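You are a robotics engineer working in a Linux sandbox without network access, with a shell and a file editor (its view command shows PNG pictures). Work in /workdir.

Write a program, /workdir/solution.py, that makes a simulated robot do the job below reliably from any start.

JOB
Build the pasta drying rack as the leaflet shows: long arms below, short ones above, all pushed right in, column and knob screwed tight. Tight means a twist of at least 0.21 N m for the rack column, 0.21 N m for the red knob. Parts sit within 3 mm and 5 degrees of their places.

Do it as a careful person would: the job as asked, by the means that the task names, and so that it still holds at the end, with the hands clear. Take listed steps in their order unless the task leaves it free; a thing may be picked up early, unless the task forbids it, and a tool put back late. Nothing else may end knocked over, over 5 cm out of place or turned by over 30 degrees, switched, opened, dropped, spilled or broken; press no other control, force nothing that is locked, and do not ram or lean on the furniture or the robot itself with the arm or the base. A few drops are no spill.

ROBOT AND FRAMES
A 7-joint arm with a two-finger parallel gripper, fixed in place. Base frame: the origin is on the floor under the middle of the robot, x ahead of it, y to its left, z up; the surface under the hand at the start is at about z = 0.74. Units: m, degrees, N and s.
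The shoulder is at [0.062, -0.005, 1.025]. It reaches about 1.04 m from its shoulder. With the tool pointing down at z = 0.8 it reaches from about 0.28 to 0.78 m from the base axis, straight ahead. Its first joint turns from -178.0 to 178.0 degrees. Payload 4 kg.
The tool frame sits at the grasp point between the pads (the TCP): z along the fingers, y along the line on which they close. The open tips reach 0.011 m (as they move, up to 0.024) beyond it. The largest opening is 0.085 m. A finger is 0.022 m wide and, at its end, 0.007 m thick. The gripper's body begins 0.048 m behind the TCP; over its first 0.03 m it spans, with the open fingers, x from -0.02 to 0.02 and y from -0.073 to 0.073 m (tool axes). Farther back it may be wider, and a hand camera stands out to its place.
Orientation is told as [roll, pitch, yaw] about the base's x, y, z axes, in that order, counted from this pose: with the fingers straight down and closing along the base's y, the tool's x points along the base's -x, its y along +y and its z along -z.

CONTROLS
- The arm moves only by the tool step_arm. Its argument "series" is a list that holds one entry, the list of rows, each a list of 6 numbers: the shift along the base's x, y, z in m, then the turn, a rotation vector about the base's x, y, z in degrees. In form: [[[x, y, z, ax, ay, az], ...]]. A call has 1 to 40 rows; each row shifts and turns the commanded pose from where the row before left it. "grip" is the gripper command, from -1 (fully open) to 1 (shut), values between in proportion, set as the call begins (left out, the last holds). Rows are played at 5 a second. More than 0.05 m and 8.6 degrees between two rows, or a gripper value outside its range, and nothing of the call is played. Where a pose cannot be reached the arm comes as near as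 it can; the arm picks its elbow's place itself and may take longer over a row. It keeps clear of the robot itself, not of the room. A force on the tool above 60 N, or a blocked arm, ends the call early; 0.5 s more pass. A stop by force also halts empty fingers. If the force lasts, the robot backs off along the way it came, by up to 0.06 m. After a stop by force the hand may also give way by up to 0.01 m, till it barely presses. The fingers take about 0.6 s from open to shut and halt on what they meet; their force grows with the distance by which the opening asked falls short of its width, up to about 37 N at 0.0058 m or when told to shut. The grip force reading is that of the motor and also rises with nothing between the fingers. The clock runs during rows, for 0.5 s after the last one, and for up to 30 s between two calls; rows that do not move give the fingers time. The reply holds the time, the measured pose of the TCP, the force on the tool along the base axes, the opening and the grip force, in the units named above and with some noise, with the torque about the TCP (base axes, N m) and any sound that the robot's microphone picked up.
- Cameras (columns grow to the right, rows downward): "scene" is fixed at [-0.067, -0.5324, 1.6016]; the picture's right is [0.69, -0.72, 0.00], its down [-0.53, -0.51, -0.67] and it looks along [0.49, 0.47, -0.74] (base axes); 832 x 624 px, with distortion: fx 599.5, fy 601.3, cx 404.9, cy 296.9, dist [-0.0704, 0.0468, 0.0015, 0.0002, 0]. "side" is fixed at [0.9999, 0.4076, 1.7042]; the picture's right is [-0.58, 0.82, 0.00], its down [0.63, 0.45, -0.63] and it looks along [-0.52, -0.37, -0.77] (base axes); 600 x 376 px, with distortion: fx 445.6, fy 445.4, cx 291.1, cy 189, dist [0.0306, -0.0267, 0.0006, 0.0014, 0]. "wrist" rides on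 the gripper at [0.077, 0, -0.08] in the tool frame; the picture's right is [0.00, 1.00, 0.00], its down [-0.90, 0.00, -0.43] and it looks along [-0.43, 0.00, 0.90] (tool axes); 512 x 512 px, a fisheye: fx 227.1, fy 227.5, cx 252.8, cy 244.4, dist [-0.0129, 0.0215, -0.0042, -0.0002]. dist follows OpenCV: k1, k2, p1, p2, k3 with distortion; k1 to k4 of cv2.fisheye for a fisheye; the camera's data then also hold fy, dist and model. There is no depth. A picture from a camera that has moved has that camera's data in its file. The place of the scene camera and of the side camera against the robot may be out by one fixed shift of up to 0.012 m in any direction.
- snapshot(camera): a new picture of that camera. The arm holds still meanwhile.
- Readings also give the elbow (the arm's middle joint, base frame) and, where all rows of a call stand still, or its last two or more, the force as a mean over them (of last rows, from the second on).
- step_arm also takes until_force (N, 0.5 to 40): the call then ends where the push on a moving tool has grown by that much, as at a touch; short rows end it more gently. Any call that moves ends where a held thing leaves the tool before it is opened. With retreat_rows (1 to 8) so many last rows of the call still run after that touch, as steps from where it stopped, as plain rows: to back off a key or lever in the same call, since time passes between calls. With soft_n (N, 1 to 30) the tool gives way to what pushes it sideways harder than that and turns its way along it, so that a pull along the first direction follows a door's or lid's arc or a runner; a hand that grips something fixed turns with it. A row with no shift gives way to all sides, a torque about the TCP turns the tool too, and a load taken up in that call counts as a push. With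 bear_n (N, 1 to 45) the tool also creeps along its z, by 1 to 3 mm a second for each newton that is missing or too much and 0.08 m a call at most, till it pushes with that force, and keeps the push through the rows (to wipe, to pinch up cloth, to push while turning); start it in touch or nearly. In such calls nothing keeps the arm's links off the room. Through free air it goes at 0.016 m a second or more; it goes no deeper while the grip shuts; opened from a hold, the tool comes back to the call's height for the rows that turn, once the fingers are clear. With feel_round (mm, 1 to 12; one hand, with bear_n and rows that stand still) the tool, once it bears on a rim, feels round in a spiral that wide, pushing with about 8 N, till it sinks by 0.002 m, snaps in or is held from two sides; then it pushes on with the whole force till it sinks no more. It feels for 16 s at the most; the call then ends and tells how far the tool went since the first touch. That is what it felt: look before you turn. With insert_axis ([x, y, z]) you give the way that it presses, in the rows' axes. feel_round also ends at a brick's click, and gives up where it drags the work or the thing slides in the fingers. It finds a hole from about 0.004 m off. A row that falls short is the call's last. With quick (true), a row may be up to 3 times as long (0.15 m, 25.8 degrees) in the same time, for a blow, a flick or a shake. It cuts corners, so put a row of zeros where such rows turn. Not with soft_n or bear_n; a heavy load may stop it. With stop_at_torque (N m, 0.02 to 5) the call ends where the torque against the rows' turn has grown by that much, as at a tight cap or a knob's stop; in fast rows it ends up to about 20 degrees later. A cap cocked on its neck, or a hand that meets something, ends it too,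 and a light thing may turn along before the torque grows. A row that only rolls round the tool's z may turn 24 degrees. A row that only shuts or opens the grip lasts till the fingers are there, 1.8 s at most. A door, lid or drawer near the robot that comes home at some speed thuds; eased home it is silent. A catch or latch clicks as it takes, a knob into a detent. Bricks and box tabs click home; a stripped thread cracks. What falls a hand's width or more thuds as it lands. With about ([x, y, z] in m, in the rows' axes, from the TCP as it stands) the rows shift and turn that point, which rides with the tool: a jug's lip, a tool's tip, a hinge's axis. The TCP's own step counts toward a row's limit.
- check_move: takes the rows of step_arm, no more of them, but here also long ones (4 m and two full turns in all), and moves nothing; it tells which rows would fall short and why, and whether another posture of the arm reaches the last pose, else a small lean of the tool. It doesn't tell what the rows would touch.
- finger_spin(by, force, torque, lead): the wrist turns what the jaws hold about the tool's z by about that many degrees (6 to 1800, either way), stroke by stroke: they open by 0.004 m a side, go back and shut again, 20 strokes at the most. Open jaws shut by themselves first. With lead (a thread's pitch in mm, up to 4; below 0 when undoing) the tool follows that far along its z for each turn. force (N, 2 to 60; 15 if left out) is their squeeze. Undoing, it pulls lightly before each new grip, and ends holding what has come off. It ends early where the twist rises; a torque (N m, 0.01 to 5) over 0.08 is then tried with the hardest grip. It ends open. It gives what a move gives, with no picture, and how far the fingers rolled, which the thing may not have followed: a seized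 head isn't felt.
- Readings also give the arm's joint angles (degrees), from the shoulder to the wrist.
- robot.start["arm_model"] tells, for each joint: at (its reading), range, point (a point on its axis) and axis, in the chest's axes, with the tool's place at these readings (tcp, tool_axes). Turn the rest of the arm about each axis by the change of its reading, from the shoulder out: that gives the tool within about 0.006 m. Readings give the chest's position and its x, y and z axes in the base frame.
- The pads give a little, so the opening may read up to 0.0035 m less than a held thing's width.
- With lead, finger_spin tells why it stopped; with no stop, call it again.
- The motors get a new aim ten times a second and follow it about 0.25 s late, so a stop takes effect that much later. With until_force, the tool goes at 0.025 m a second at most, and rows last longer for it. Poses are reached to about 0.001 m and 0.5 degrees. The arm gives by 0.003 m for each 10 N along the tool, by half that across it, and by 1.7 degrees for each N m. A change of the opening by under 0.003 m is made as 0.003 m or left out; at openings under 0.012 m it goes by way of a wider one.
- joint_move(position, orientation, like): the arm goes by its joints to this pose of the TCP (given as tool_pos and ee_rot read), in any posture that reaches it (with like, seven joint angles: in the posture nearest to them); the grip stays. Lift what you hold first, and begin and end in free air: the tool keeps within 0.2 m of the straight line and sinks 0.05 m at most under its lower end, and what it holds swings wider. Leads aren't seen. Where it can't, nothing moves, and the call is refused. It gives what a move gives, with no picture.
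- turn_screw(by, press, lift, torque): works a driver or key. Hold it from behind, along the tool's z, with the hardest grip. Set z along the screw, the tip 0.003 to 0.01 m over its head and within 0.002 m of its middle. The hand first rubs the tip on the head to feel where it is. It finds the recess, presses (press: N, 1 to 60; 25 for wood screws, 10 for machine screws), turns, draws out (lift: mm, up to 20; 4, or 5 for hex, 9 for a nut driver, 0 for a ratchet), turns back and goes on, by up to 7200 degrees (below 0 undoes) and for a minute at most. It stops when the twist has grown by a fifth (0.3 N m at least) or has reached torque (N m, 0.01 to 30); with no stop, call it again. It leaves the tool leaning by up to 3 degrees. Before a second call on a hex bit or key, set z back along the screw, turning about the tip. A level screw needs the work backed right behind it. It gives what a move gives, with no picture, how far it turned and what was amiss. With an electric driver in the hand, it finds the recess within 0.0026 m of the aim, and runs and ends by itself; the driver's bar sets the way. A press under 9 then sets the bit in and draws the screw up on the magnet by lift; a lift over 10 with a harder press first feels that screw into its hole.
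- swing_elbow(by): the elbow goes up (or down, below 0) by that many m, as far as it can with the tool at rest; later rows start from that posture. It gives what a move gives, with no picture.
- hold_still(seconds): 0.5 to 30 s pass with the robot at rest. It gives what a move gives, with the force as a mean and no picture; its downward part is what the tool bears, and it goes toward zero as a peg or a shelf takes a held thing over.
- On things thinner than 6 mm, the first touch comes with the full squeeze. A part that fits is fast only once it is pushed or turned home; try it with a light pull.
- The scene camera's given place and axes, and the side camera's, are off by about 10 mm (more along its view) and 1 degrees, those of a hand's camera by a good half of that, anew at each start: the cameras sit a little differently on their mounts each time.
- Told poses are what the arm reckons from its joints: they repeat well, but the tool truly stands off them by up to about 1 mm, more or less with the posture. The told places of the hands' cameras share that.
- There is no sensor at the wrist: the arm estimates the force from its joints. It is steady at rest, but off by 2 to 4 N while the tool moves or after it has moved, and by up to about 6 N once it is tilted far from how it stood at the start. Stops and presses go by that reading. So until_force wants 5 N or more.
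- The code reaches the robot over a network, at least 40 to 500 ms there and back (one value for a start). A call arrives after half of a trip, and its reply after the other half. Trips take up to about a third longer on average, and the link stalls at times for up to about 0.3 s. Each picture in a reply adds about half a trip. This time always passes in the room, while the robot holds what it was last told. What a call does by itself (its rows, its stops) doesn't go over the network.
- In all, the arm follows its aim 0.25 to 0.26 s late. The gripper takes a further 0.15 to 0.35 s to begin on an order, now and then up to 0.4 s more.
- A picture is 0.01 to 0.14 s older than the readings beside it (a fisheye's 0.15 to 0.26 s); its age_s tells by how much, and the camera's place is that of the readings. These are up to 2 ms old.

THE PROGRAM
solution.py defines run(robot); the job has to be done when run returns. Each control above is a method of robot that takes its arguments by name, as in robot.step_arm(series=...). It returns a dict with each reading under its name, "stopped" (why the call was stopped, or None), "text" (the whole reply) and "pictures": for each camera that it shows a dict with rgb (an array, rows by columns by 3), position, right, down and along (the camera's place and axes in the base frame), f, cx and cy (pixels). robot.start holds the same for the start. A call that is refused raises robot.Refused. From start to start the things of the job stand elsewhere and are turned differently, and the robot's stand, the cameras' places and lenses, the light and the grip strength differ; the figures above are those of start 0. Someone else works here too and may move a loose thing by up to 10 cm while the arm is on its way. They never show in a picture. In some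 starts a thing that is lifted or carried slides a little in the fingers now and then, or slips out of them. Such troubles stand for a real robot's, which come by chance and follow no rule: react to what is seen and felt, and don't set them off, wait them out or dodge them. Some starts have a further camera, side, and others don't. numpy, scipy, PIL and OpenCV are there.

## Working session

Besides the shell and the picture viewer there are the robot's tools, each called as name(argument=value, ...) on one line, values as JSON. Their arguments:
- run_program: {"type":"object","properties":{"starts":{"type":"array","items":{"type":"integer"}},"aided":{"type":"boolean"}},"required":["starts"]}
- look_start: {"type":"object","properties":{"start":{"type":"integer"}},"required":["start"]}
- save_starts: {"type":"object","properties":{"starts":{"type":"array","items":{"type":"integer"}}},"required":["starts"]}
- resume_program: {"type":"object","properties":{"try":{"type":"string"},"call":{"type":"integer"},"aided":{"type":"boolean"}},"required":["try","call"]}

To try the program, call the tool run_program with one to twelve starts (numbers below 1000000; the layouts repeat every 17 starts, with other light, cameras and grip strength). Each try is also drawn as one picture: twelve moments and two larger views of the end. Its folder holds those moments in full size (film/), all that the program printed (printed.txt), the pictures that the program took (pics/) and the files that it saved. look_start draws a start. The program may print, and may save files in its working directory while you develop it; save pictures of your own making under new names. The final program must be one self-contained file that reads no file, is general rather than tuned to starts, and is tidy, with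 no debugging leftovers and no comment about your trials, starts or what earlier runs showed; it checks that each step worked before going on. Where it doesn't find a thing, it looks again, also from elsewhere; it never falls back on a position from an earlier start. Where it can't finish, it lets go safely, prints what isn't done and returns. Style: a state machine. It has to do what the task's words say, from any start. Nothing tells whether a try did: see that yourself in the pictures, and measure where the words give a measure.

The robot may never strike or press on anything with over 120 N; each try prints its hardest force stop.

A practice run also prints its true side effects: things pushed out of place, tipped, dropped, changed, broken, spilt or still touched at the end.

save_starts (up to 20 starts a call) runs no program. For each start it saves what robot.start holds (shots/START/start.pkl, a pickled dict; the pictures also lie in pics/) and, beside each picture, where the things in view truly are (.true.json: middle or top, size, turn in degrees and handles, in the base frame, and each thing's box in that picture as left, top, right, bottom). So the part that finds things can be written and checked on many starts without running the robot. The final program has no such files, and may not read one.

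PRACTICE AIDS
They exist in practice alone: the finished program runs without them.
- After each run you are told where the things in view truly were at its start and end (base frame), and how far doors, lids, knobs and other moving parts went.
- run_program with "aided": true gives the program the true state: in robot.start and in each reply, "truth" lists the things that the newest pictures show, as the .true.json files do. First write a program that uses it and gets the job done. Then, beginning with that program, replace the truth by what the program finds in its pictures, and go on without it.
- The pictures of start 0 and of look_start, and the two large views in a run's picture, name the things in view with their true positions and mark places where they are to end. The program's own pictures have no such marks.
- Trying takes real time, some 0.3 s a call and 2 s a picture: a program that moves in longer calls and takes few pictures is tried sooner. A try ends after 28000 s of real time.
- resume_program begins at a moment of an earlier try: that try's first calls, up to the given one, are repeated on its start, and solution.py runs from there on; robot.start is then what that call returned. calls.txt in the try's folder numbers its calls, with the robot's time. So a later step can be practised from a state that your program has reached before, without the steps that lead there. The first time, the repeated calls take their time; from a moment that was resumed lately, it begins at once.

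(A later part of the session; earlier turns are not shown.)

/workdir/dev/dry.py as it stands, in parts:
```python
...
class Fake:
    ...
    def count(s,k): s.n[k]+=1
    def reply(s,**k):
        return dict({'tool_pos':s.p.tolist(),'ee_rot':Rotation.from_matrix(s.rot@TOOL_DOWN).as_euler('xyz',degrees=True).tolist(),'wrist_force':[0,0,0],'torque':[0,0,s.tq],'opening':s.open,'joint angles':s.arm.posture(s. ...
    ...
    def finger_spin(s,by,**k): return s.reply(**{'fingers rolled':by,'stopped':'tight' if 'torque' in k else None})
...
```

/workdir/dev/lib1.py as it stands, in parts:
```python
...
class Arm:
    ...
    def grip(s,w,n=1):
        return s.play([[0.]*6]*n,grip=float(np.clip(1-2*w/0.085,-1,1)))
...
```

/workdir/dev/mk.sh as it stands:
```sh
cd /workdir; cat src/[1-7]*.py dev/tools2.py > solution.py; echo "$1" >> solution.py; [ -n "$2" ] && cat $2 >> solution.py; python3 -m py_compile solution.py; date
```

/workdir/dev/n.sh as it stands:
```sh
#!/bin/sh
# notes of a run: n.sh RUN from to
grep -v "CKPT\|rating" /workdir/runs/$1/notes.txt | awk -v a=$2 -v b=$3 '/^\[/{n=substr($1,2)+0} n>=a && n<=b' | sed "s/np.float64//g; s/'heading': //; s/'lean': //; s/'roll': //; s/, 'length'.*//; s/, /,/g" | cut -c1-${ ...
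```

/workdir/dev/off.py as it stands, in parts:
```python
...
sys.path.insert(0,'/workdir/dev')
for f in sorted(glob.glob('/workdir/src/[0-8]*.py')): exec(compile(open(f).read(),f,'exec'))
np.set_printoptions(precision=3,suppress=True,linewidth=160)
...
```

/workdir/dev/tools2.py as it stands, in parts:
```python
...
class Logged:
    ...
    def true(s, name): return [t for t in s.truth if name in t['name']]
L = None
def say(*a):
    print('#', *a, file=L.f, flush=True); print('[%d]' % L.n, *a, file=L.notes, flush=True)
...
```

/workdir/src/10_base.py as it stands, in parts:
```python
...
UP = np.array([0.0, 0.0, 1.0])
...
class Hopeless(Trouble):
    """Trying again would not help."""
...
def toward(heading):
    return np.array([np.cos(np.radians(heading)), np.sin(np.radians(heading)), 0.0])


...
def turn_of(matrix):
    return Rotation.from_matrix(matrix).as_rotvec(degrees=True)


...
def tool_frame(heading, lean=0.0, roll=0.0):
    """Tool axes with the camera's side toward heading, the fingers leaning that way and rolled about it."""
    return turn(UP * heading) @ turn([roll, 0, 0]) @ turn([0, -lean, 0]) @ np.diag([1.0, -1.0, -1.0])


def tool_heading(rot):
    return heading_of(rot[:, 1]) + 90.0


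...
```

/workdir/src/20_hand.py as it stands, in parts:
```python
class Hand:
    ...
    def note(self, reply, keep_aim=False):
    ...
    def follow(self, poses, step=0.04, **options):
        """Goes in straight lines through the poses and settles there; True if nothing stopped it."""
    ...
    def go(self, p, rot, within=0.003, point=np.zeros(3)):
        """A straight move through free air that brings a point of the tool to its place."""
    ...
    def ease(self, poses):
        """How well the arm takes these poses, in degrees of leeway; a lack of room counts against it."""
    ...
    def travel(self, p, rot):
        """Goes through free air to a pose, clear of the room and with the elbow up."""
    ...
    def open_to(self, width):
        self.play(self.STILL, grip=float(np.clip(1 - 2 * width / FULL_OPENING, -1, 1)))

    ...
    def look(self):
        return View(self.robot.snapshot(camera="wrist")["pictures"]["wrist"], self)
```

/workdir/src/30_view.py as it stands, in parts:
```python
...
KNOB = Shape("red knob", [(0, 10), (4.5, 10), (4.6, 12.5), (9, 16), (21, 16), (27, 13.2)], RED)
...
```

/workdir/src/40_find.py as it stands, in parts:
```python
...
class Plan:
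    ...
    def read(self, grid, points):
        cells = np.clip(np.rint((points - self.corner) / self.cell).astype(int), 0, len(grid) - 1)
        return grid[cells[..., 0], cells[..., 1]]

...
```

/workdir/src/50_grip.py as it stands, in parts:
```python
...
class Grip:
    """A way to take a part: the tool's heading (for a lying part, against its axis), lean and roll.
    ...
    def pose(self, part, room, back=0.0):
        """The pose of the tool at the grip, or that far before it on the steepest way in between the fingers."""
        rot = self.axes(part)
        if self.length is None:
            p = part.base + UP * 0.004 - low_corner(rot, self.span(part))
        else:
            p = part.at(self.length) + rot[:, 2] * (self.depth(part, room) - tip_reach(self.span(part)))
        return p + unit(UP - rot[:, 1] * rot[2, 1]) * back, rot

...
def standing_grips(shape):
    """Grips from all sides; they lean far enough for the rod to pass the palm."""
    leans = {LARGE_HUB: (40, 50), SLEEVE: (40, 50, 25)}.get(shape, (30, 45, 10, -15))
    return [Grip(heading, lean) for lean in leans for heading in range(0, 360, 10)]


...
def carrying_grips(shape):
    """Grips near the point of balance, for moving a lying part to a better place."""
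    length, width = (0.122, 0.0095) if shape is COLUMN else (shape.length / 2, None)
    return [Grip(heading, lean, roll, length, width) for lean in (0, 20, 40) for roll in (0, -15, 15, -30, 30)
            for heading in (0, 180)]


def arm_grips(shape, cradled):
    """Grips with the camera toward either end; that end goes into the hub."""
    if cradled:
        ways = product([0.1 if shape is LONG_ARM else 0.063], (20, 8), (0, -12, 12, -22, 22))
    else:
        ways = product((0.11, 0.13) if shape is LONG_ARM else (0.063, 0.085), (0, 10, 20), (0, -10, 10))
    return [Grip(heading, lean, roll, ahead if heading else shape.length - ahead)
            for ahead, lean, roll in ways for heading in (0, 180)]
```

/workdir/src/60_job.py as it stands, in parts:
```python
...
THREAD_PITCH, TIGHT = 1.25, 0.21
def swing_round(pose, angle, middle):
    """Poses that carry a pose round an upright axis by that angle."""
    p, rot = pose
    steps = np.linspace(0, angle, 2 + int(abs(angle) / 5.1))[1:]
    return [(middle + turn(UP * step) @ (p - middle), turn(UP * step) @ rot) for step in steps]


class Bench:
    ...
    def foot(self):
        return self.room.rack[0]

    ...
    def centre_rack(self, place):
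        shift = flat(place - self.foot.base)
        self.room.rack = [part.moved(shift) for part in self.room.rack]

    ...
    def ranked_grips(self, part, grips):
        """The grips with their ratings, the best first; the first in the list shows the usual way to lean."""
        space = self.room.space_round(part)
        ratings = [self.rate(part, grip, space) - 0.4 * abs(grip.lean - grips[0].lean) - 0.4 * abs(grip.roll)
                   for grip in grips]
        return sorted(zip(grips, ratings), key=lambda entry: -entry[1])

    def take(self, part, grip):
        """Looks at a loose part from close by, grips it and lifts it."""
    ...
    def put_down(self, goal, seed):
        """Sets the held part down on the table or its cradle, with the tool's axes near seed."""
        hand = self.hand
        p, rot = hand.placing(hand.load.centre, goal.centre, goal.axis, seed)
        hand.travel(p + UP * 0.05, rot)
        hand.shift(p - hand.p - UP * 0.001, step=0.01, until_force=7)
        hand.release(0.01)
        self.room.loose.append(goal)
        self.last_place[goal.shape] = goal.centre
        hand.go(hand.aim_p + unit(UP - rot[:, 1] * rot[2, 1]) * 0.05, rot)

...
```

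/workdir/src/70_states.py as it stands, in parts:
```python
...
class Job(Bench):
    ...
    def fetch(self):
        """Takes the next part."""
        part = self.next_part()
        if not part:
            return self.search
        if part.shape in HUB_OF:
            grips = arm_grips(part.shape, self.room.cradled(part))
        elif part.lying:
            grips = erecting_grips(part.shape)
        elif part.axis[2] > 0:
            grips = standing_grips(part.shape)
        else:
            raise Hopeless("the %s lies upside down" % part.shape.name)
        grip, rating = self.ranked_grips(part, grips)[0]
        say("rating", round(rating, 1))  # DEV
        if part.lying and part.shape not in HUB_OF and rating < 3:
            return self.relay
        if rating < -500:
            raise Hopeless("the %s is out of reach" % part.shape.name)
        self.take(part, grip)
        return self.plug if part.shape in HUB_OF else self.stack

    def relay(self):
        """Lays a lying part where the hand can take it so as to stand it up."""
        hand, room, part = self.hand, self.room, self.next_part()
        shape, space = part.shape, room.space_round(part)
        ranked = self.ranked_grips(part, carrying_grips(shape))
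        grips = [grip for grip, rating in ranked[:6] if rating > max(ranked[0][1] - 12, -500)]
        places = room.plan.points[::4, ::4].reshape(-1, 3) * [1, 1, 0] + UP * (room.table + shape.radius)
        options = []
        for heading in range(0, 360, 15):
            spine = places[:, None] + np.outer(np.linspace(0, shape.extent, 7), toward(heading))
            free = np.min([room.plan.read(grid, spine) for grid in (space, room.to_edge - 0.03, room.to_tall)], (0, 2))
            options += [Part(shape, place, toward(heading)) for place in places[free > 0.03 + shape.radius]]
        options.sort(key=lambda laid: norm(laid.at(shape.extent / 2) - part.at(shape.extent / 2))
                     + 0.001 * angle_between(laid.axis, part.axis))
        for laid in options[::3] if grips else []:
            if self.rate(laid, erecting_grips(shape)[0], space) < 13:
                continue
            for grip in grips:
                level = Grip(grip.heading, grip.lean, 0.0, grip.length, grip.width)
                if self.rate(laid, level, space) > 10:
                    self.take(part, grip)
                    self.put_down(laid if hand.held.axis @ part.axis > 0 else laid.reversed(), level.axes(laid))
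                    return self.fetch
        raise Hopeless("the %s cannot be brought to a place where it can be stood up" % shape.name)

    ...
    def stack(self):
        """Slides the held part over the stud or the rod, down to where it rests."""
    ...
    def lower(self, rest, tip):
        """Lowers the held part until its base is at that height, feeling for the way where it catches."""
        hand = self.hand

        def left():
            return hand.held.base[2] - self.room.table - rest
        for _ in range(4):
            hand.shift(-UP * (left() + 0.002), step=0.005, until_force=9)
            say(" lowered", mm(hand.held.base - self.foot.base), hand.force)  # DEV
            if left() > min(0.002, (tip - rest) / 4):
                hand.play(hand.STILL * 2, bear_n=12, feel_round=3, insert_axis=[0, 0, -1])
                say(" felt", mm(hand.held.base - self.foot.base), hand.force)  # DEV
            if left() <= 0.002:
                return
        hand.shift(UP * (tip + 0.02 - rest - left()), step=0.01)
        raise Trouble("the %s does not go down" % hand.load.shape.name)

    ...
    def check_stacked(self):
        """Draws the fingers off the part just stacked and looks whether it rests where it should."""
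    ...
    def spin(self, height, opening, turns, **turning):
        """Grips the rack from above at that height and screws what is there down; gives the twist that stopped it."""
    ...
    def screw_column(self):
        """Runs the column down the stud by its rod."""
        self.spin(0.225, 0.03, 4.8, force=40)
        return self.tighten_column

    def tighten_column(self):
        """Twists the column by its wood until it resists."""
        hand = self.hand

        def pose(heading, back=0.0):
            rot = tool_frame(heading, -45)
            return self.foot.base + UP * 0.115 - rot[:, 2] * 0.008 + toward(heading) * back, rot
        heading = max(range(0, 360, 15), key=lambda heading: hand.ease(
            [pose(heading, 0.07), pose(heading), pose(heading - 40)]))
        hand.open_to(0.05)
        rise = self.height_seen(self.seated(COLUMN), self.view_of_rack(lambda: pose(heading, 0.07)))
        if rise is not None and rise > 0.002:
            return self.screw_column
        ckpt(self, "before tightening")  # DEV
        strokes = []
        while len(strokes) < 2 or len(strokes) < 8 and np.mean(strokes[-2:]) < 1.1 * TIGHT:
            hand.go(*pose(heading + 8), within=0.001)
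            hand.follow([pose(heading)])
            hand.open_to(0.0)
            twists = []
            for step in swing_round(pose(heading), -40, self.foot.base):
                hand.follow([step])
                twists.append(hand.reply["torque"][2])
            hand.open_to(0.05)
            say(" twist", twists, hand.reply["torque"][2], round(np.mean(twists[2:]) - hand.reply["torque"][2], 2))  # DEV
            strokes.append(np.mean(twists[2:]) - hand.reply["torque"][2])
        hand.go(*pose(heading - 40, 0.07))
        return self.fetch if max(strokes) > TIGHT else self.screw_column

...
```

resume_program(try="026_start1", call=75, aided=true)

```text
start 1: the program ran to its end; ended at 521 s after 127 calls; force stops 0; side effects: none; picture: runs/027_start1/film.png
truly, at the start (base frame, m): marble foot middle [0.492, 0.412, 0.768], turned -80.0 degrees; dark foot collar middle [0.699, 0.102, 0.749], turned 42.0 degrees; large hub middle [0.533, 0.011, 0.752], turned -18.0 degrees; long rack arm middle [0.2, 0.678, 0.758], turned -79.0 degrees; long rack arm middle [0.208, 0.641, 0.758], turned -79.0 degrees; long rack arm middle [0.215, 0.604, 0.758], turned -79.0 degrees; long rack arm middle [0.223, 0.567, 0.758], turned -79.0 degrees; long rack arm middle [0.23, 0.529, 0.758], turned -79.0 degrees; long rack arm middle [0.238, 0.492, 0.758], turned -79.0 degrees; spacer sleeve middle [0.855, 0.289, 0.758], turned -39.0 degrees; small hub middle [0.645, 0.041, 0.752], turned -171.0 degrees; short rack arm middle [0.551, 0.216, 0.758], turned -16.0 degrees; short rack arm middle [0.588, 0.206, 0.758], turned -16.0 degrees; short rack arm middle [0.624, 0.195, 0.758], turned -16.0 degrees; short rack arm middle [0.661, 0.185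, 0.758], turned -16.0 degrees; rack column middle [0.895, 0.144, 0.754], turned 87.0 degrees
truly, at the end (base frame, m): marble foot middle [0.492, 0.412, 0.768], turned -80.0 degrees; dark foot collar middle [0.491, 0.412, 0.776], turned 80.0 degrees; large hub middle [0.533, 0.011, 0.752], turned -18.0 degrees; long rack arm middle [0.2, 0.678, 0.758], turned -79.0 degrees; long rack arm middle [0.208, 0.641, 0.758], turned -79.0 degrees; long rack arm middle [0.215, 0.604, 0.758], turned -79.0 degrees; long rack arm middle [0.223, 0.567, 0.758], turned -79.0 degrees; long rack arm middle [0.23, 0.529, 0.758], turned -79.0 degrees; long rack arm middle [0.238, 0.492, 0.758], turned -79.0 degrees; spacer sleeve middle [0.855, 0.289, 0.758], turned -39.0 degrees; small hub middle [0.645, 0.041, 0.752], turned -171.0 degrees; short rack arm middle [0.551, 0.216, 0.758], turned -16.0 degrees; short rack arm middle [0.588, 0.206, 0.758], turned -16.0 degrees; short rack arm middle [0.624, 0.195, 0.758], turned -16.0 degrees; short rack arm middle [0.661, 0.185, 0.758], turned -16.0 degrees; rack column middle [0.492, 0.412, 0.885], turned -55.0 degrees
t 521.2 calls 202
```

```bash
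cd /workdir; ls runs | tail -3; sh dev/n.sh 027_start1 0 900 220
```

```text
026_start3
026_start6
027_start1
[82]  study column [569.0,563.7,751.9] [-0.742  0.669 -0.025] 0.91 1.27 err ([-1.8,0.5,3.3],91)
[82] take column [569.0,563.7,751.9] {180,0,30
[85]  seen [0.2,-0.0,0.0] 0.8 1.28
[88]  gripped 0.0099 [-0.8,-0.2,0.0] [-0.65  0.94 -0.68]
[93] take column [416.0,675.6,755.7] {180,45,0
[97]  seen [7.8,-3.6,-0.0] 0.93 1.57
[100]  gripped 0.0279 [-0.1,-0.8,-0.5] [0.49 2.6  0.85]
[104]  foot [0.5,0.8,-0.0] 0.48
[104]  in hand [-1.4,0.6,4.0] [1.1,0.5,1.6] 1.9 0.72 0.85 err ([2.4,-0.2,-0.4],1) ([1.8,-0.6,1.5],1)
[110]  lowered [0.3,-0.2,54.8] [-0.4 -0.7 -1.7]
[111]  felt [0.8,0.3,47.1] [-2.09 -0.97  4.17]
[114]  seated [0.6,-0.1,-1.4] [-0.003  0.004  1.   ] 0.86 err ([-0.2,-0.1,0.7],0)
[118]  spin {'mean force': [0.83,0.46,0.69],'fingers rolled': 900.0,'strokes': 6} None 's rolled: 900.0\nstrokes: 6'
[119]  spin {'mean force': [-0.19,1.11,1.01],'fingers rolled': 710.0,'strokes': 5} None 's rolled: 710.0\nstrokes: 5'
[120]  spin {'mean force': [-1.3,1.21,-0.44],'fingers rolled': 118.0,'strokes': 2} None 's rolled: 118.0\nstrokes: 2'
[126]  foot [1.1,1.0,-0.0] 0.53
[126]  seated [-0.4,0.2,-1.6] [ 0.002 -0.001  1.   ] 0.79 err ([0.3,0.1,0.9],0)
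[139]  twist [-0.34,0.18,0.1,0.18,0.43,0.36,0.17,0.31] 0.03 0.23
[151]  twist [0.11,0.05,0.12,0.24,0.14,0.12,0.29,0.11] 0.14 0.03
[163]  twist [-0.23,0.16,-0.21,0.05,0.25,0.41,0.12,0.17] 0.11 0.02
[175]  twist [0.34,0.09,0.06,0.09,0.43,0.38,0.04,0.27] -0.02 0.23
[188]  twist [0.0,0.26,0.04,0.09,0.35,0.38,0.17,0.08] -0.03 0.22
[201]  twist [0.14,0.08,0.05,0.29,0.25,0.7,0.51,0.15] -0.05 0.38
```

```bash
cd /workdir && ls runs/027_start1/ckpt*; sed -n 124,128p runs/027_start1/calls.txt; cat > dev/body_tw.py <<'E'
def BODY(job):
    hand=job.hand
    def pose(heading, z=0.115, lean=-45):
        rot = tool_frame(heading, lean)
        return job.foot.base + UP * z - rot[:, 2] * 0.008, rot
    h=tool_heading(hand.rot); h=round(h/15)*15
    def tr(tag):
        hand.look(); c=L.true('rack column')[0]; f=L.true('marble foot')[0]
        say(tag,'col',c['yaw'],'foot',f['yaw'],f['centre'],'T',hand.reply['torque'][2])
    def stroke(tag,z=0.115,shut=True,**opt):
        hand.open_to(0.05); hand.go(*pose(h+8,z),within=0.001); hand.follow([pose(h,z)])
        t0=hand.reply['torque'][2]
        if shut: hand.open_to(0.0)
        r0=hand.rot
        ok=hand.follow(swing_round(pose(h,z),-40,job.foot.base),**opt)
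        say(tag,'stopped',hand.reply['stopped'],'turned',turn_of(hand.rot@r0.T)[2].round(1),'T0',t0,'T',hand.reply['torque'][2])
        hand.open_to(0.05); say('   after open',hand.reply['torque'][2]); tr('   ')
    tr('start')
    stroke('free .15',shut=False,stop_at_torque=0.15)
    stroke('free .25',shut=False,stop_at_torque=0.25)
    stroke('shut .15',stop_at_torque=0.15)
    stroke('shut .25',stop_at_torque=0.25)
    stroke('shut .25',stop_at_torque=0.25)
    stroke('shut .35',stop_at_torque=0.35)
    stroke('shut .45',stop_at_torque=0.45)
    stroke('shut .6',stop_at_torque=0.6)
    stroke('fast'); stroke('fast')
    stroke('wide',z=0.146,stop_at_torque=0.45); stroke('wide',z=0.146)
    stroke('free .25',shut=False,stop_at_torque=0.25)
    stroke('free .1',shut=False,stop_at_torque=0.1)
E
sh dev/mk.sh "ALL_CKPT=True; RESUME=('027_start1', 126)" dev/body_tw.py
```

```text
runs/027_start1/ckpt_101.pkl
runs/027_start1/ckpt_109.pkl
runs/027_start1/ckpt_112.pkl
runs/027_start1/ckpt_114.pkl
runs/027_start1/ckpt_122.pkl
runs/027_start1/ckpt_126.pkl
runs/027_start1/ckpt_202.pkl
runs/027_start1/ckpt_75.pkl
runs/027_start1/ckpt_82.pkl
runs/027_start1/ckpt_93.pkl
124 422.0 s step_arm
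125 423.5 s step_arm
126 423.6 s snapshot
127 425.3 s step_arm
128 426.5 s step_arm
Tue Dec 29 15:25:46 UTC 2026
```

resume_program(try="027_start1", call=126, aided=true)

```text
start 1: the program ran to its end; ended at 550 s after 102 calls; force stops 0; side effects: none; picture: runs/028_start1/film.png
truly, at the start (base frame, m): marble foot middle [0.492, 0.412, 0.768], turned -80.0 degrees; dark foot collar middle [0.699, 0.102, 0.749], turned 42.0 degrees; large hub middle [0.533, 0.011, 0.752], turned -18.0 degrees; long rack arm middle [0.2, 0.678, 0.758], turned -79.0 degrees; long rack arm middle [0.208, 0.641, 0.758], turned -79.0 degrees; long rack arm middle [0.215, 0.604, 0.758], turned -79.0 degrees; long rack arm middle [0.223, 0.567, 0.758], turned -79.0 degrees; long rack arm middle [0.23, 0.529, 0.758], turned -79.0 degrees; long rack arm middle [0.238, 0.492, 0.758], turned -79.0 degrees; spacer sleeve middle [0.855, 0.289, 0.758], turned -39.0 degrees; small hub middle [0.645, 0.041, 0.752], turned -171.0 degrees; short rack arm middle [0.551, 0.216, 0.758], turned -16.0 degrees; short rack arm middle [0.588, 0.206, 0.758], turned -16.0 degrees; short rack arm middle [0.624, 0.195, 0.758], turned -16.0 degrees; short rack arm middle [0.661, 0.185, 0.758], turned -16.0 degrees; rack column middle [0.895, 0.144, 0.754], turned 87.0 degrees
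truly, at the end (base frame, m): marble foot middle [0.488, 0.413, 0.768], turned -83.0 degrees; dark foot collar middle [0.488, 0.413, 0.776], turned 78.0 degrees; large hub middle [0.533, 0.011, 0.752], turned -18.0 degrees; long rack arm middle [0.2, 0.678, 0.758], turned -79.0 degrees; long rack arm middle [0.208, 0.641, 0.758], turned -79.0 degrees; long rack arm middle [0.215, 0.604, 0.758], turned -79.0 degrees; long rack arm middle [0.223, 0.567, 0.758], turned -79.0 degrees; long rack arm middle [0.23, 0.529, 0.758], turned -79.0 degrees; long rack arm middle [0.238, 0.492, 0.758], turned -79.0 degrees; spacer sleeve middle [0.855, 0.289, 0.758], turned -39.0 degrees; small hub middle [0.645, 0.041, 0.752], turned -171.0 degrees; short rack arm middle [0.551, 0.216, 0.758], turned -16.0 degrees; short rack arm middle [0.588, 0.206, 0.758], turned -16.0 degrees; short rack arm middle [0.624, 0.195, 0.758], turned -16.0 degrees; short rack arm middle [0.661, 0.185, 0.758], turned -16.0 degrees; rack column middle [0.488, 0.413, 0.885], turned -57.0 degrees
t 550.3 calls 228
```

```bash
cd /workdir; ls runs | tail -1; sh dev/n.sh $(ls runs | tail -1) 0 900 220
```

```text
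028_start1
[127] start col -45.0 foot -80.0 [0.492,0.412,0.768] T -0.16
[131] free .15 stopped None turned -39.6 T0 -0.17 T -0.18
[132]    after open -0.18
[133]     col -45.0 foot -80.0 [0.492,0.412,0.768] T -0.18
[137] free .25 stopped stopped in row 5: the torque grew by the amount asked; the commanded pose is now the measured one turned -22.6 T0 -0.21 T 0.0
[138]    after open 0.0
[139]     col -45.0 foot -80.0 [0.492,0.412,0.768] T 0.0
[144] shut .15 stopped stopped in row 3: the torque grew by the amount asked; the commanded pose is now the measured one turned -3.7 T0 -0.23 T -0.17
[145]    after open -0.21
[146]     col -46.0 foot -80.0 [0.492,0.412,0.768] T -0.21
[151] shut .25 stopped stopped in row 4: the torque grew by the amount asked; the commanded pose is now the measured one turned -16.9 T0 -0.25 T -0.3
[152]    after open -0.07
[153]     col -52.0 foot -80.0 [0.492,0.412,0.768] T -0.07
[158] shut .25 stopped stopped in row 3: the torque grew by the amount asked; the commanded pose is now the measured one turned -11.8 T0 -0.26 T -0.41
[159]    after open 0.07
[160]     col -53.0 foot -80.0 [0.492,0.412,0.768] T 0.07
[165] shut .35 stopped stopped in row 2: the torque grew by the amount asked; the commanded pose is now the measured one turned -1.2 T0 -0.11 T -0.2
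[166]    after open -0.19
[167]     col -53.0 foot -80.0 [0.491,0.412,0.768] T -0.19
[172] shut .45 stopped None turned -40.1 T0 0.06 T -0.17
[173]    after open -0.06
[174]     col -54.0 foot -80.0 [0.491,0.412,0.768] T -0.06
[180] shut .6 stopped None turned -39.7 T0 -0.33 T 0.37
[181]    after open -0.16
[182]     col -54.0 foot -80.0 [0.491,0.412,0.768] T -0.16
[188] fast stopped None turned -39.9 T0 -0.29 T 0.1
[189]    after open -0.02
[190]     col -54.0 foot -80.0 [0.491,0.412,0.768] T -0.02
[196] fast stopped None turned -39.8 T0 -0.34 T 0.13
[197]    after open 0.03
[198]     col -56.0 foot -82.0 [0.489,0.412,0.768] T 0.03
[204] wide stopped None turned -40.1 T0 -0.14 T -0.03
[205]    after open -0.16
[206]     col -57.0 foot -82.0 [0.489,0.413,0.768] T -0.16
[212] wide stopped None turned -39.9 T0 -0.07 T -0.1
[213]    after open -0.13
[214]     col -57.0 foot -83.0 [0.488,0.413,0.768] T -0.13
[219] free .25 stopped None turned -39.6 T0 -0.08 T 0.19
[220]    after open 0.19
[221]     col -57.0 foot -83.0 [0.488,0.413,0.768] T 0.19
[226] free .1 stopped stopped in row 2: the torque grew by the amount asked; the commanded pose is now the measured one turned -2.0 T0 -0.11 T -0.08
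[227]    after open -0.05
[228]     col -57.0 foot -83.0 [0.488,0.413,0.768] T -0.05
```

```bash
cd /workdir && cat > dev/body_tw2.py <<'E'
def BODY(job):
    hand=job.hand
    knob=[p for p in job.room.loose if p.shape is KNOB][0]
    job.take(knob, job.ranked_grips(knob, standing_grips(KNOB))[0][0])
    job.stack(); job.check_stacked()
    def tr(tag):
        hand.look(); c=L.true('rack column')[0]; f=L.true('marble foot')[0]
        say(tag,'col',c['yaw'],'foot',f['yaw'],f['centre'],'T',hand.reply['torque'][2])
    tr('start')
    job.spin(0.2695,0.05,8,force=30,torque=0.1); tr('0.1')
    hand.go(hand.aim_p-UP*0.07,hand.aim_rot,within=0.0007)
    for t in (0.15,0.2,0.2,0.25,0.25,0.3,0.35,0.45,0.6):
        r=hand.robot.finger_spin(by=120,lead=1.25,force=30,torque=t); hand.note(r)
        say(t,r['stopped'],r['fingers rolled']); tr('   ')
E
sh dev/mk.sh "ALL_CKPT=True; RESUME=('027_start1', 202)" dev/body_tw2.py
```

```text
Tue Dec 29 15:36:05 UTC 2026
```

resume_program(try="027_start1", call=202, aided=true)

```text
start 1: the program ran to its end; ended at 897 s after 48 calls; force stops 0; side effects: none; picture: runs/029_start1/film.png
truly, at the start (base frame, m): marble foot middle [0.492, 0.412, 0.768], turned -80.0 degrees; dark foot collar middle [0.699, 0.102, 0.749], turned 42.0 degrees; large hub middle [0.533, 0.011, 0.752], turned -18.0 degrees; long rack arm middle [0.2, 0.678, 0.758], turned -79.0 degrees; long rack arm middle [0.208, 0.641, 0.758], turned -79.0 degrees; long rack arm middle [0.215, 0.604, 0.758], turned -79.0 degrees; long rack arm middle [0.223, 0.567, 0.758], turned -79.0 degrees; long rack arm middle [0.23, 0.529, 0.758], turned -79.0 degrees; long rack arm middle [0.238, 0.492, 0.758], turned -79.0 degrees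; spacer sleeve middle [0.855, 0.289, 0.758], turned -39.0 degrees; small hub middle [0.645, 0.041, 0.752], turned -171.0 degrees; short rack arm middle [0.551, 0.216, 0.758], turned -16.0 degrees; short rack arm middle [0.588, 0.206, 0.758], turned -16.0 degrees; short rack arm middle [0.624, 0.195, 0.758], turned -16.0 degrees; short rack arm middle [0.661, 0.185, 0.758], turned -16.0 degrees; rack column middle [0.895, 0.144, 0.754], turned 87.0 degrees
truly, at the end (base frame, m): marble foot middle [0.492, 0.412, 0.768], turned -80.0 degrees; dark foot collar middle [0.491, 0.412, 0.776], turned 80.0 degrees; large hub middle [0.533, 0.011, 0.752], turned -18.0 degrees; long rack arm middle [0.2, 0.678, 0.758], turned -79.0 degrees; long rack arm middle [0.208, 0.641, 0.758], turned -79.0 degrees; long rack arm middle [0.215, 0.604, 0.758], turned -79.0 degrees; long rack arm middle [0.223, 0.567, 0.758], turned -79.0 degrees; long rack arm middle [0.23, 0.529, 0.758], turned -79.0 degrees; long rack arm middle [0.238, 0.492, 0.758], turned -79.0 degrees; spacer sleeve middle [0.855, 0.289, 0.758], turned -39.0 degrees; small hub middle [0.645, 0.041, 0.752], turned -171.0 degrees; short rack arm middle [0.551, 0.216, 0.758], turned -16.0 degrees; short rack arm middle [0.588, 0.206, 0.758], turned -16.0 degrees; short rack arm middle [0.624, 0.195, 0.758], turned -16.0 degrees; short rack arm middle [0.661, 0.185, 0.758], turned -16.0 degrees; rack column middle [0.492, 0.412, 0.885], turned -65.0 degrees
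t 896.7 calls 250
```

```bash
cd /workdir; ls runs | tail -1; sh dev/n.sh $(ls runs | tail -1) 0 900 220
```

```text
029_start1
[202] take red knob [661.6,331.7,754.2] {90,30,0.0
[206]  seen [0.2,-1.0,-0.0] 0.95 2.2
[209]  gripped 0.0316 [-0.1,-0.3,-0.2] [0.7  2.39 0.23]
[212]  foot [0.3,0.4,-0.0] 0.79
[212]  in hand [-0.1,0.5,0.1] [0.1,0.5,0.2] 0.3 0.95 0.97 err None None
[216]  lowered [-0.2,0.0,241.3] [-0.93  2.63  4.34]
[219]  seated [0.4,0.4,-0.9] [ 0.001 -0.001  1.   ] 0.98 err None
[220] start col -55.0 foot -80.0 [0.492,0.412,0.768] T 0.02
[226]  spin {'fingers rolled': 900.0,'strokes': 6} None 's rolled: 900.0\nstrokes: 6'
[227]  spin {'fingers rolled': 710.0,'strokes': 5} None 's rolled: 710.0\nstrokes: 5'
[228]  spin {'fingers rolled': 502.0,'strokes': 5} the twist at the wrist rose to the torque asked for 's rolled: 502.0\nstrokes: 5\nstopped: the twist at the wrist rose to the torque asked for'
[231] 0.1 col -51.0 foot -80.0 [0.492,0.412,0.768] T 0.01
[233] 0.15 the twist at the wrist rose to the torque asked for 2.0
[234]     col -54.0 foot -80.0 [0.492,0.412,0.768] T -0.1
[235] 0.2 the twist at the wrist rose to the torque asked for 2.0
[236]     col -58.0 foot -80.0 [0.492,0.412,0.768] T -0.12
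[237] 0.2 the twist at the wrist rose to the torque asked for 1.0
[238]     col -63.0 foot -80.0 [0.492,0.412,0.768] T -0.24
[239] 0.25 the twist at the wrist rose to the torque asked for 1.0
[240]     col -64.0 foot -80.0 [0.492,0.412,0.768] T -0.06
[241] 0.25 the twist at the wrist rose to the torque asked for 1.0
[242]     col -64.0 foot -80.0 [0.492,0.412,0.768] T -0.01
[243] 0.3 the twist at the wrist rose to the torque asked for 0.0
[244]     col -64.0 foot -80.0 [0.492,0.412,0.768] T -0.04
[245] 0.35 the twist at the wrist rose to the torque asked for 1.0
[246]     col -64.0 foot -80.0 [0.492,0.412,0.768] T -0.05
[247] 0.45 None 120.0
[248]     col -65.0 foot -80.0 [0.492,0.412,0.768] T -0.01
[249] 0.6 None 120.0
[250]     col -65.0 foot -80.0 [0.492,0.412,0.768] T -0.14
```

```bash
cd /workdir && cat > dev/body_tw3.py <<'E'
def BODY(job):
    hand=job.hand
    def tr(tag):
        hand.look(); c=L.true('rack column')[0]; f=L.true('marble foot')[0]
        say(tag,'rel',c['yaw']-f['yaw'],'foot',f['yaw'],f['centre'],'T',hand.reply['torque'][2])
        job.centre_rack(np.array(f['centre']))
    tr('start')
    for lean,z,deep in ((-45,0.115,-0.008),(-45,0.115,-0.016),(-45,0.115,0.004),(-36,0.143,-0.016),(-45,0.143,-0.008),(-65,0.115,-0.008),(-65,0.115,0.006),(-80,0.135,-0.008),(-80,0.135,0.008),(-80,0.135,0.022)):
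        def pose(heading, back=0.0):
            rot = tool_frame(heading, lean)
            return job.foot.base + UP * z + rot[:, 2] * deep + toward(heading) * back, rot
        h = max(range(0, 360, 15), key=lambda heading: hand.ease([pose(heading, 0.07), pose(heading), pose(heading - 40)]))
        hand.open_to(0.05); hand.travel(*pose(h,0.07)); hand.go(*pose(h),within=0.001); t0=hand.reply['torque'][2]
        hand.open_to(0.0); op=hand.opening; tw=[]
        steps=swing_round(pose(h),-40,job.foot.base)
        for k in range(0,8,2): hand.follow(steps[k:k+2]); tw.append(hand.reply['torque'][2])
        hand.open_to(0.05); say(lean,z,deep,'h',h,'op',op,t0,tw,hand.reply['torque'][2]); hand.go(*pose(h-40,0.07)); tr('    ')
E
sh dev/mk.sh "ALL_CKPT=True; RESUME=('027_start1', 202)" dev/body_tw3.py
```

```text
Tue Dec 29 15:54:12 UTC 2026
```

resume_program(try="027_start1", call=202, aided=true)

```text
start 1: the program ran to its end; ended at 691 s after 129 calls; force stops 0; side effects: none; picture: runs/030_start1/film.png
truly, at the start (base frame, m): marble foot middle [0.492, 0.412, 0.768], turned -80.0 degrees; dark foot collar middle [0.699, 0.102, 0.749], turned 42.0 degrees; large hub middle [0.533, 0.011, 0.752], turned -18.0 degrees; long rack arm middle [0.2, 0.678, 0.758], turned -79.0 degrees; long rack arm middle [0.208, 0.641, 0.758], turned -79.0 degrees; long rack arm middle [0.215, 0.604, 0.758], turned -79.0 degrees; long rack arm middle [0.223, 0.567, 0.758], turned -79.0 degrees; long rack arm middle [0.23, 0.529, 0.758], turned -79.0 degrees; long rack arm middle [0.238, 0.492, 0.758], turned -79.0 degrees; spacer sleeve middle [0.855, 0.289, 0.758], turned -39.0 degrees; small hub middle [0.645, 0.041, 0.752], turned -171.0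 degrees; short rack arm middle [0.551, 0.216, 0.758], turned -16.0 degrees; short rack arm middle [0.588, 0.206, 0.758], turned -16.0 degrees; short rack arm middle [0.624, 0.195, 0.758], turned -16.0 degrees; short rack arm middle [0.661, 0.185, 0.758], turned -16.0 degrees; rack column middle [0.895, 0.144, 0.754], turned 87.0 degrees
truly, at the end (base frame, m): marble foot middle [0.485, 0.416, 0.768], turned -89.0 degrees; dark foot collar middle [0.484, 0.416, 0.776], turned 72.0 degrees; large hub middle [0.533, 0.011, 0.752], turned -18.0 degrees; long rack arm middle [0.2, 0.678, 0.758], turned -79.0 degrees; long rack arm middle [0.208, 0.641, 0.758], turned -79.0 degrees; long rack arm middle [0.215, 0.604, 0.758], turned -79.0 degrees; long rack arm middle [0.223, 0.567, 0.758], turned -79.0 degrees; long rack arm middle [0.23, 0.529, 0.758], turned -79.0 degrees; long rack arm middle [0.238, 0.492, 0.758], turned -79.0 degrees; spacer sleeve middle [0.855, 0.289, 0.758], turned -39.0 degrees; small hub middle [0.645, 0.041, 0.752], turned -171.0 degrees; short rack arm middle [0.551, 0.216, 0.758], turned -16.0 degrees; short rack arm middle [0.588, 0.206, 0.758], turned -16.0 degrees; short rack arm middle [0.624, 0.195, 0.758], turned -16.0 degrees; short rack arm middle [0.661, 0.185, 0.758], turned -16.0 degrees; rack column middle [0.485, 0.416, 0.885], turned -66.0 degrees
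t 691.0 calls 331
```

```bash
cd /workdir; ls runs | tail -1; sh dev/n.sh $(ls runs | tail -1) 0 900 220
```

```text
030_start1
[203] start rel 25.0 foot -80.0 [0.492,0.412,0.768] T -0.15
[213] -45 0.115 -0.008 h 180 op 0.0276 0.02 [0.24,-0.06,0.25,0.02] -0.07
[215]      rel 24.0 foot -80.0 [0.492,0.412,0.768] T 0.11
[225] -45 0.115 -0.016 h 180 op 0.0279 -0.17 [-0.16,0.08,0.45,0.36] 0.26
[227]      rel 24.0 foot -80.0 [0.492,0.412,0.768] T -0.03
[238] -45 0.115 0.004 h 180 op 0.0276 -0.28 [0.08,-0.05,0.25,0.12] 0.19
[240]      rel 24.0 foot -80.0 [0.492,0.412,0.768] T -0.04
[251] -36 0.143 -0.016 h 180 op 0.0279 -0.23 [0.11,0.11,0.26,-0.02] 0.04
[253]      rel 24.0 foot -80.0 [0.492,0.412,0.768] T -0.1
[264] -45 0.143 -0.008 h 180 op 0.0276 -0.11 [0.13,0.22,0.2,0.36] 0.2
[266]      rel 24.0 foot -80.0 [0.492,0.412,0.768] T -0.18
[277] -65 0.115 -0.008 h 180 op 0.0276 -0.21 [-0.04,-0.08,0.28,-0.15] -0.07
[279]      rel 24.0 foot -80.0 [0.492,0.412,0.768] T 0.04
[289] -65 0.115 0.006 h 180 op 0.0273 -0.26 [0.5,0.23,0.32,0.31] 0.05
[291]      rel 23.0 foot -80.0 [0.492,0.412,0.768] T 0.2
[302] -80 0.135 -0.008 h 180 op 0.0276 -0.09 [-0.11,0.19,0.58,-0.05] 0.07
[304]      rel 23.0 foot -80.0 [0.492,0.412,0.768] T 0.06
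[316] -80 0.135 0.008 h 180 op 0.0273 -0.14 [0.28,0.19,0.26,0.15] -0.08
[318]      rel 23.0 foot -80.0 [0.492,0.412,0.768] T -0.02
[329] -80 0.135 0.022 h 180 op 0.0285 -0.16 [0.31,0.54,0.49,0.4] -0.05
[331]      rel 23.0 foot -89.0 [0.485,0.416,0.768] T 0.14
```

```bash
cd /workdir && cat > dev/ed.py <<'E'
def sub(f,a,b,n=1):
    s=open(f).read(); assert s.count(a)>=1,(f,a); assert n==0 or s.count(a)==n,(f,a,s.count(a)); open(f,'w').write(s.replace(a,b))
B,H,V,F,G,J,S=['/workdir/src/'+x+'.py' for x in ('10_base','20_hand','30_view','40_find','50_grip','60_job','70_states')]
E
python3 - <<'E'
exec(open('/workdir/dev/ed.py').read())
sub(S,'self.spin(0.225, 0.03, 4.8, force=40)','self.spin(0.225, 0.03, 5.2, force=40)')
sub(S,'rot[:, 2] * 0.008 + toward(heading) * back','rot[:, 2] * 0.003 + toward(heading) * back')
sub(S,'while len(strokes) < 2 or len(strokes) < 8 and np.mean(strokes[-2:]) < 1.1 * TIGHT:','while len(strokes) < 2 or len(strokes) < 5 and np.mean(strokes) < TIGHT:')
sub(S,'return self.fetch if max(strokes) > TIGHT else self.screw_column','return self.fetch if np.mean(strokes) > TIGHT / 2 else self.screw_column')
sub(S,'''        """Twists the column by its wood until it resists."""''','''        """Twists the column by its wood until the pads slip; the knob's harder twist passes through it later."""''')
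sub(S,'''        hand = self.hand

        def left():''','''        hand, play = self.hand, min(0.006, (tip - rest) / 4)

        def left():''')
sub(S,'if left() > min(0.002, (tip - rest) / 4):','if left() > play:')
sub(S,'if left() <= 0.002:','if left() <= max(play, 0.002):')
sub(S,'''        elif part.axis[2] > 0:
            grips = standing_grips(part.shape)
        else:
            raise Hopeless("the %s lies upside down" % part.shape.name)
''','''        elif part.axis[2] > 0:
            grips = standing_grips(part.shape)
        else:
            return self.relay
''')
sub(S,'''        """Lays a lying part where the hand can take it so as to stand it up."""''','''        """Lays a part that is upside down, or lies awkwardly, where the hand can take it so as to stand it up."""''')
sub(S,'''        ranked = self.ranked_grips(part, carrying_grips(shape))
''','''        ranked = self.ranked_grips(part, carrying_grips(shape) if part.lying else tipping_grips())
''')
sub(S,'''                level = Grip(grip.heading, grip.lean, 0.0, grip.length, grip.width)
''','''                level = (Grip(grip.heading, grip.lean, 0.0, grip.length, grip.width) if part.lying
                         else Grip(180, -45, 0.0, shape.length / 2))
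''')
sub(G,'''def arm_grips(''','''def tipping_grips():
    """Grips on a standing part that lean so far that the hand can lay it on its side."""
    return [Grip(heading, 45) for heading in range(0, 360, 20)]


def arm_grips(''')
sub(G,'p = part.base + UP * 0.004 - low_corner','p = min(part.base, part.top, key=UP.dot) + UP * 0.004 - low_corner')
E
sh dev/mk.sh "ALL_CKPT=True; DROPS=[('collar',0.5),('column',0.4),('large hub',0.4),('long arm',0.4),('spacer sleeve',0.3),('small hub',0.3),('short arm',0.5),('red knob',0.3)]"
```

```text
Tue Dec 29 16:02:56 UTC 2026
```

run_program(starts=[8], aided=true)

```text
start 8: the program ran to its end; ended at 1419 s after 547 calls; force stops 0; side effects: none; picture: runs/031_start8/film.png
truly, at the start (base frame, m): marble foot middle [0.27, 0.399, 0.768], turned -34.0 degrees; dark foot collar middle [0.327, 0.189, 0.749], turned 3.0 degrees; large hub middle [0.426, 0.247, 0.752], turned -135.0 degrees; long rack arm middle [0.108, 0.728, 0.758], turned -81.0 degrees; long rack arm middle [0.114, 0.69, 0.758], turned -81.0 degrees; long rack arm middle [0.12, 0.653, 0.758], turned -81.0 degrees; long rack arm middle [0.127, 0.615, 0.758], turned -81.0 degrees; long rack arm middle [0.133, 0.578, 0.758], turned -81.0 degrees; long rack arm middle [0.139, 0.54, 0.758], turned -81.0 degrees; spacer sleeve middle [0.735, 0.187, 0.758], turned -23.0 degrees; small hub middle [0.656, -0.053, 0.752], turned 60.0 degrees; short rack arm middle [0.547, 0.17, 0.758], turned -69.0 degrees; short rack arm middle [0.561, 0.134, 0.758], turned -69.0 degrees; short rack arm middle [0.574, 0.099, 0.758], turned -69.0 degrees; short rack arm middle [0.588, 0.063, 0.758], turned -69.0 degrees; rack column middle [0.784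, 0.08, 0.754], turned -165.0 degrees
truly, at the end (base frame, m): marble foot middle [0.27, 0.399, 0.768], turned -34.0 degrees; dark foot collar middle [0.271, 0.399, 0.776], turned 46.0 degrees; large hub middle [0.27, 0.399, 0.902], turned -160.0 degrees; long rack arm middle [0.182, 0.365, 0.901], turned -69.0 degrees; long rack arm middle [0.254, 0.306, 0.899], turned -10.0 degrees; long rack arm middle [0.343, 0.339, 0.899], turned 51.0 degrees; long rack arm middle [0.36, 0.43, 0.899], turned 109.0 degrees; long rack arm middle [0.288, 0.492, 0.9], turned 169.0 degrees; long rack arm middle [0.335, 0.324, 0.769], turned 79.0 degrees; spacer sleeve middle [0.735, 0.187, 0.758], turned -23.0 degrees; small hub middle [0.656, -0.053, 0.752], turned 60.0 degrees; short rack arm middle [0.376, 0.433, 0.764], turned 119.0 degrees; short rack arm middle [0.552, 0.124, 0.758], turned -60.0 degrees; short rack arm middle [0.57, 0.091, 0.758], turned -61.0 degrees; short rack arm middle [0.587, 0.057, 0.758], turned -61.0 degrees; rack column middle [0.27, 0.399, 0.885], turned 79.0 degrees
Trouble: the collar slipped out of the fingers.
Trouble: the column slipped out of the fingers.
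Trouble: the large hub slipped out of the fingers.
Trouble: the long arm slipped out of the fingers.
Trouble: the long arm slipped out of the fingers.
Trouble: the long arm has slid in the fingers.
Trouble: the long arm is nowhere to be seen.
Not done: long arm, spacer sleeve, small hub, short arm, red knob, and the final tightening.
t 1418.5 calls 547
```

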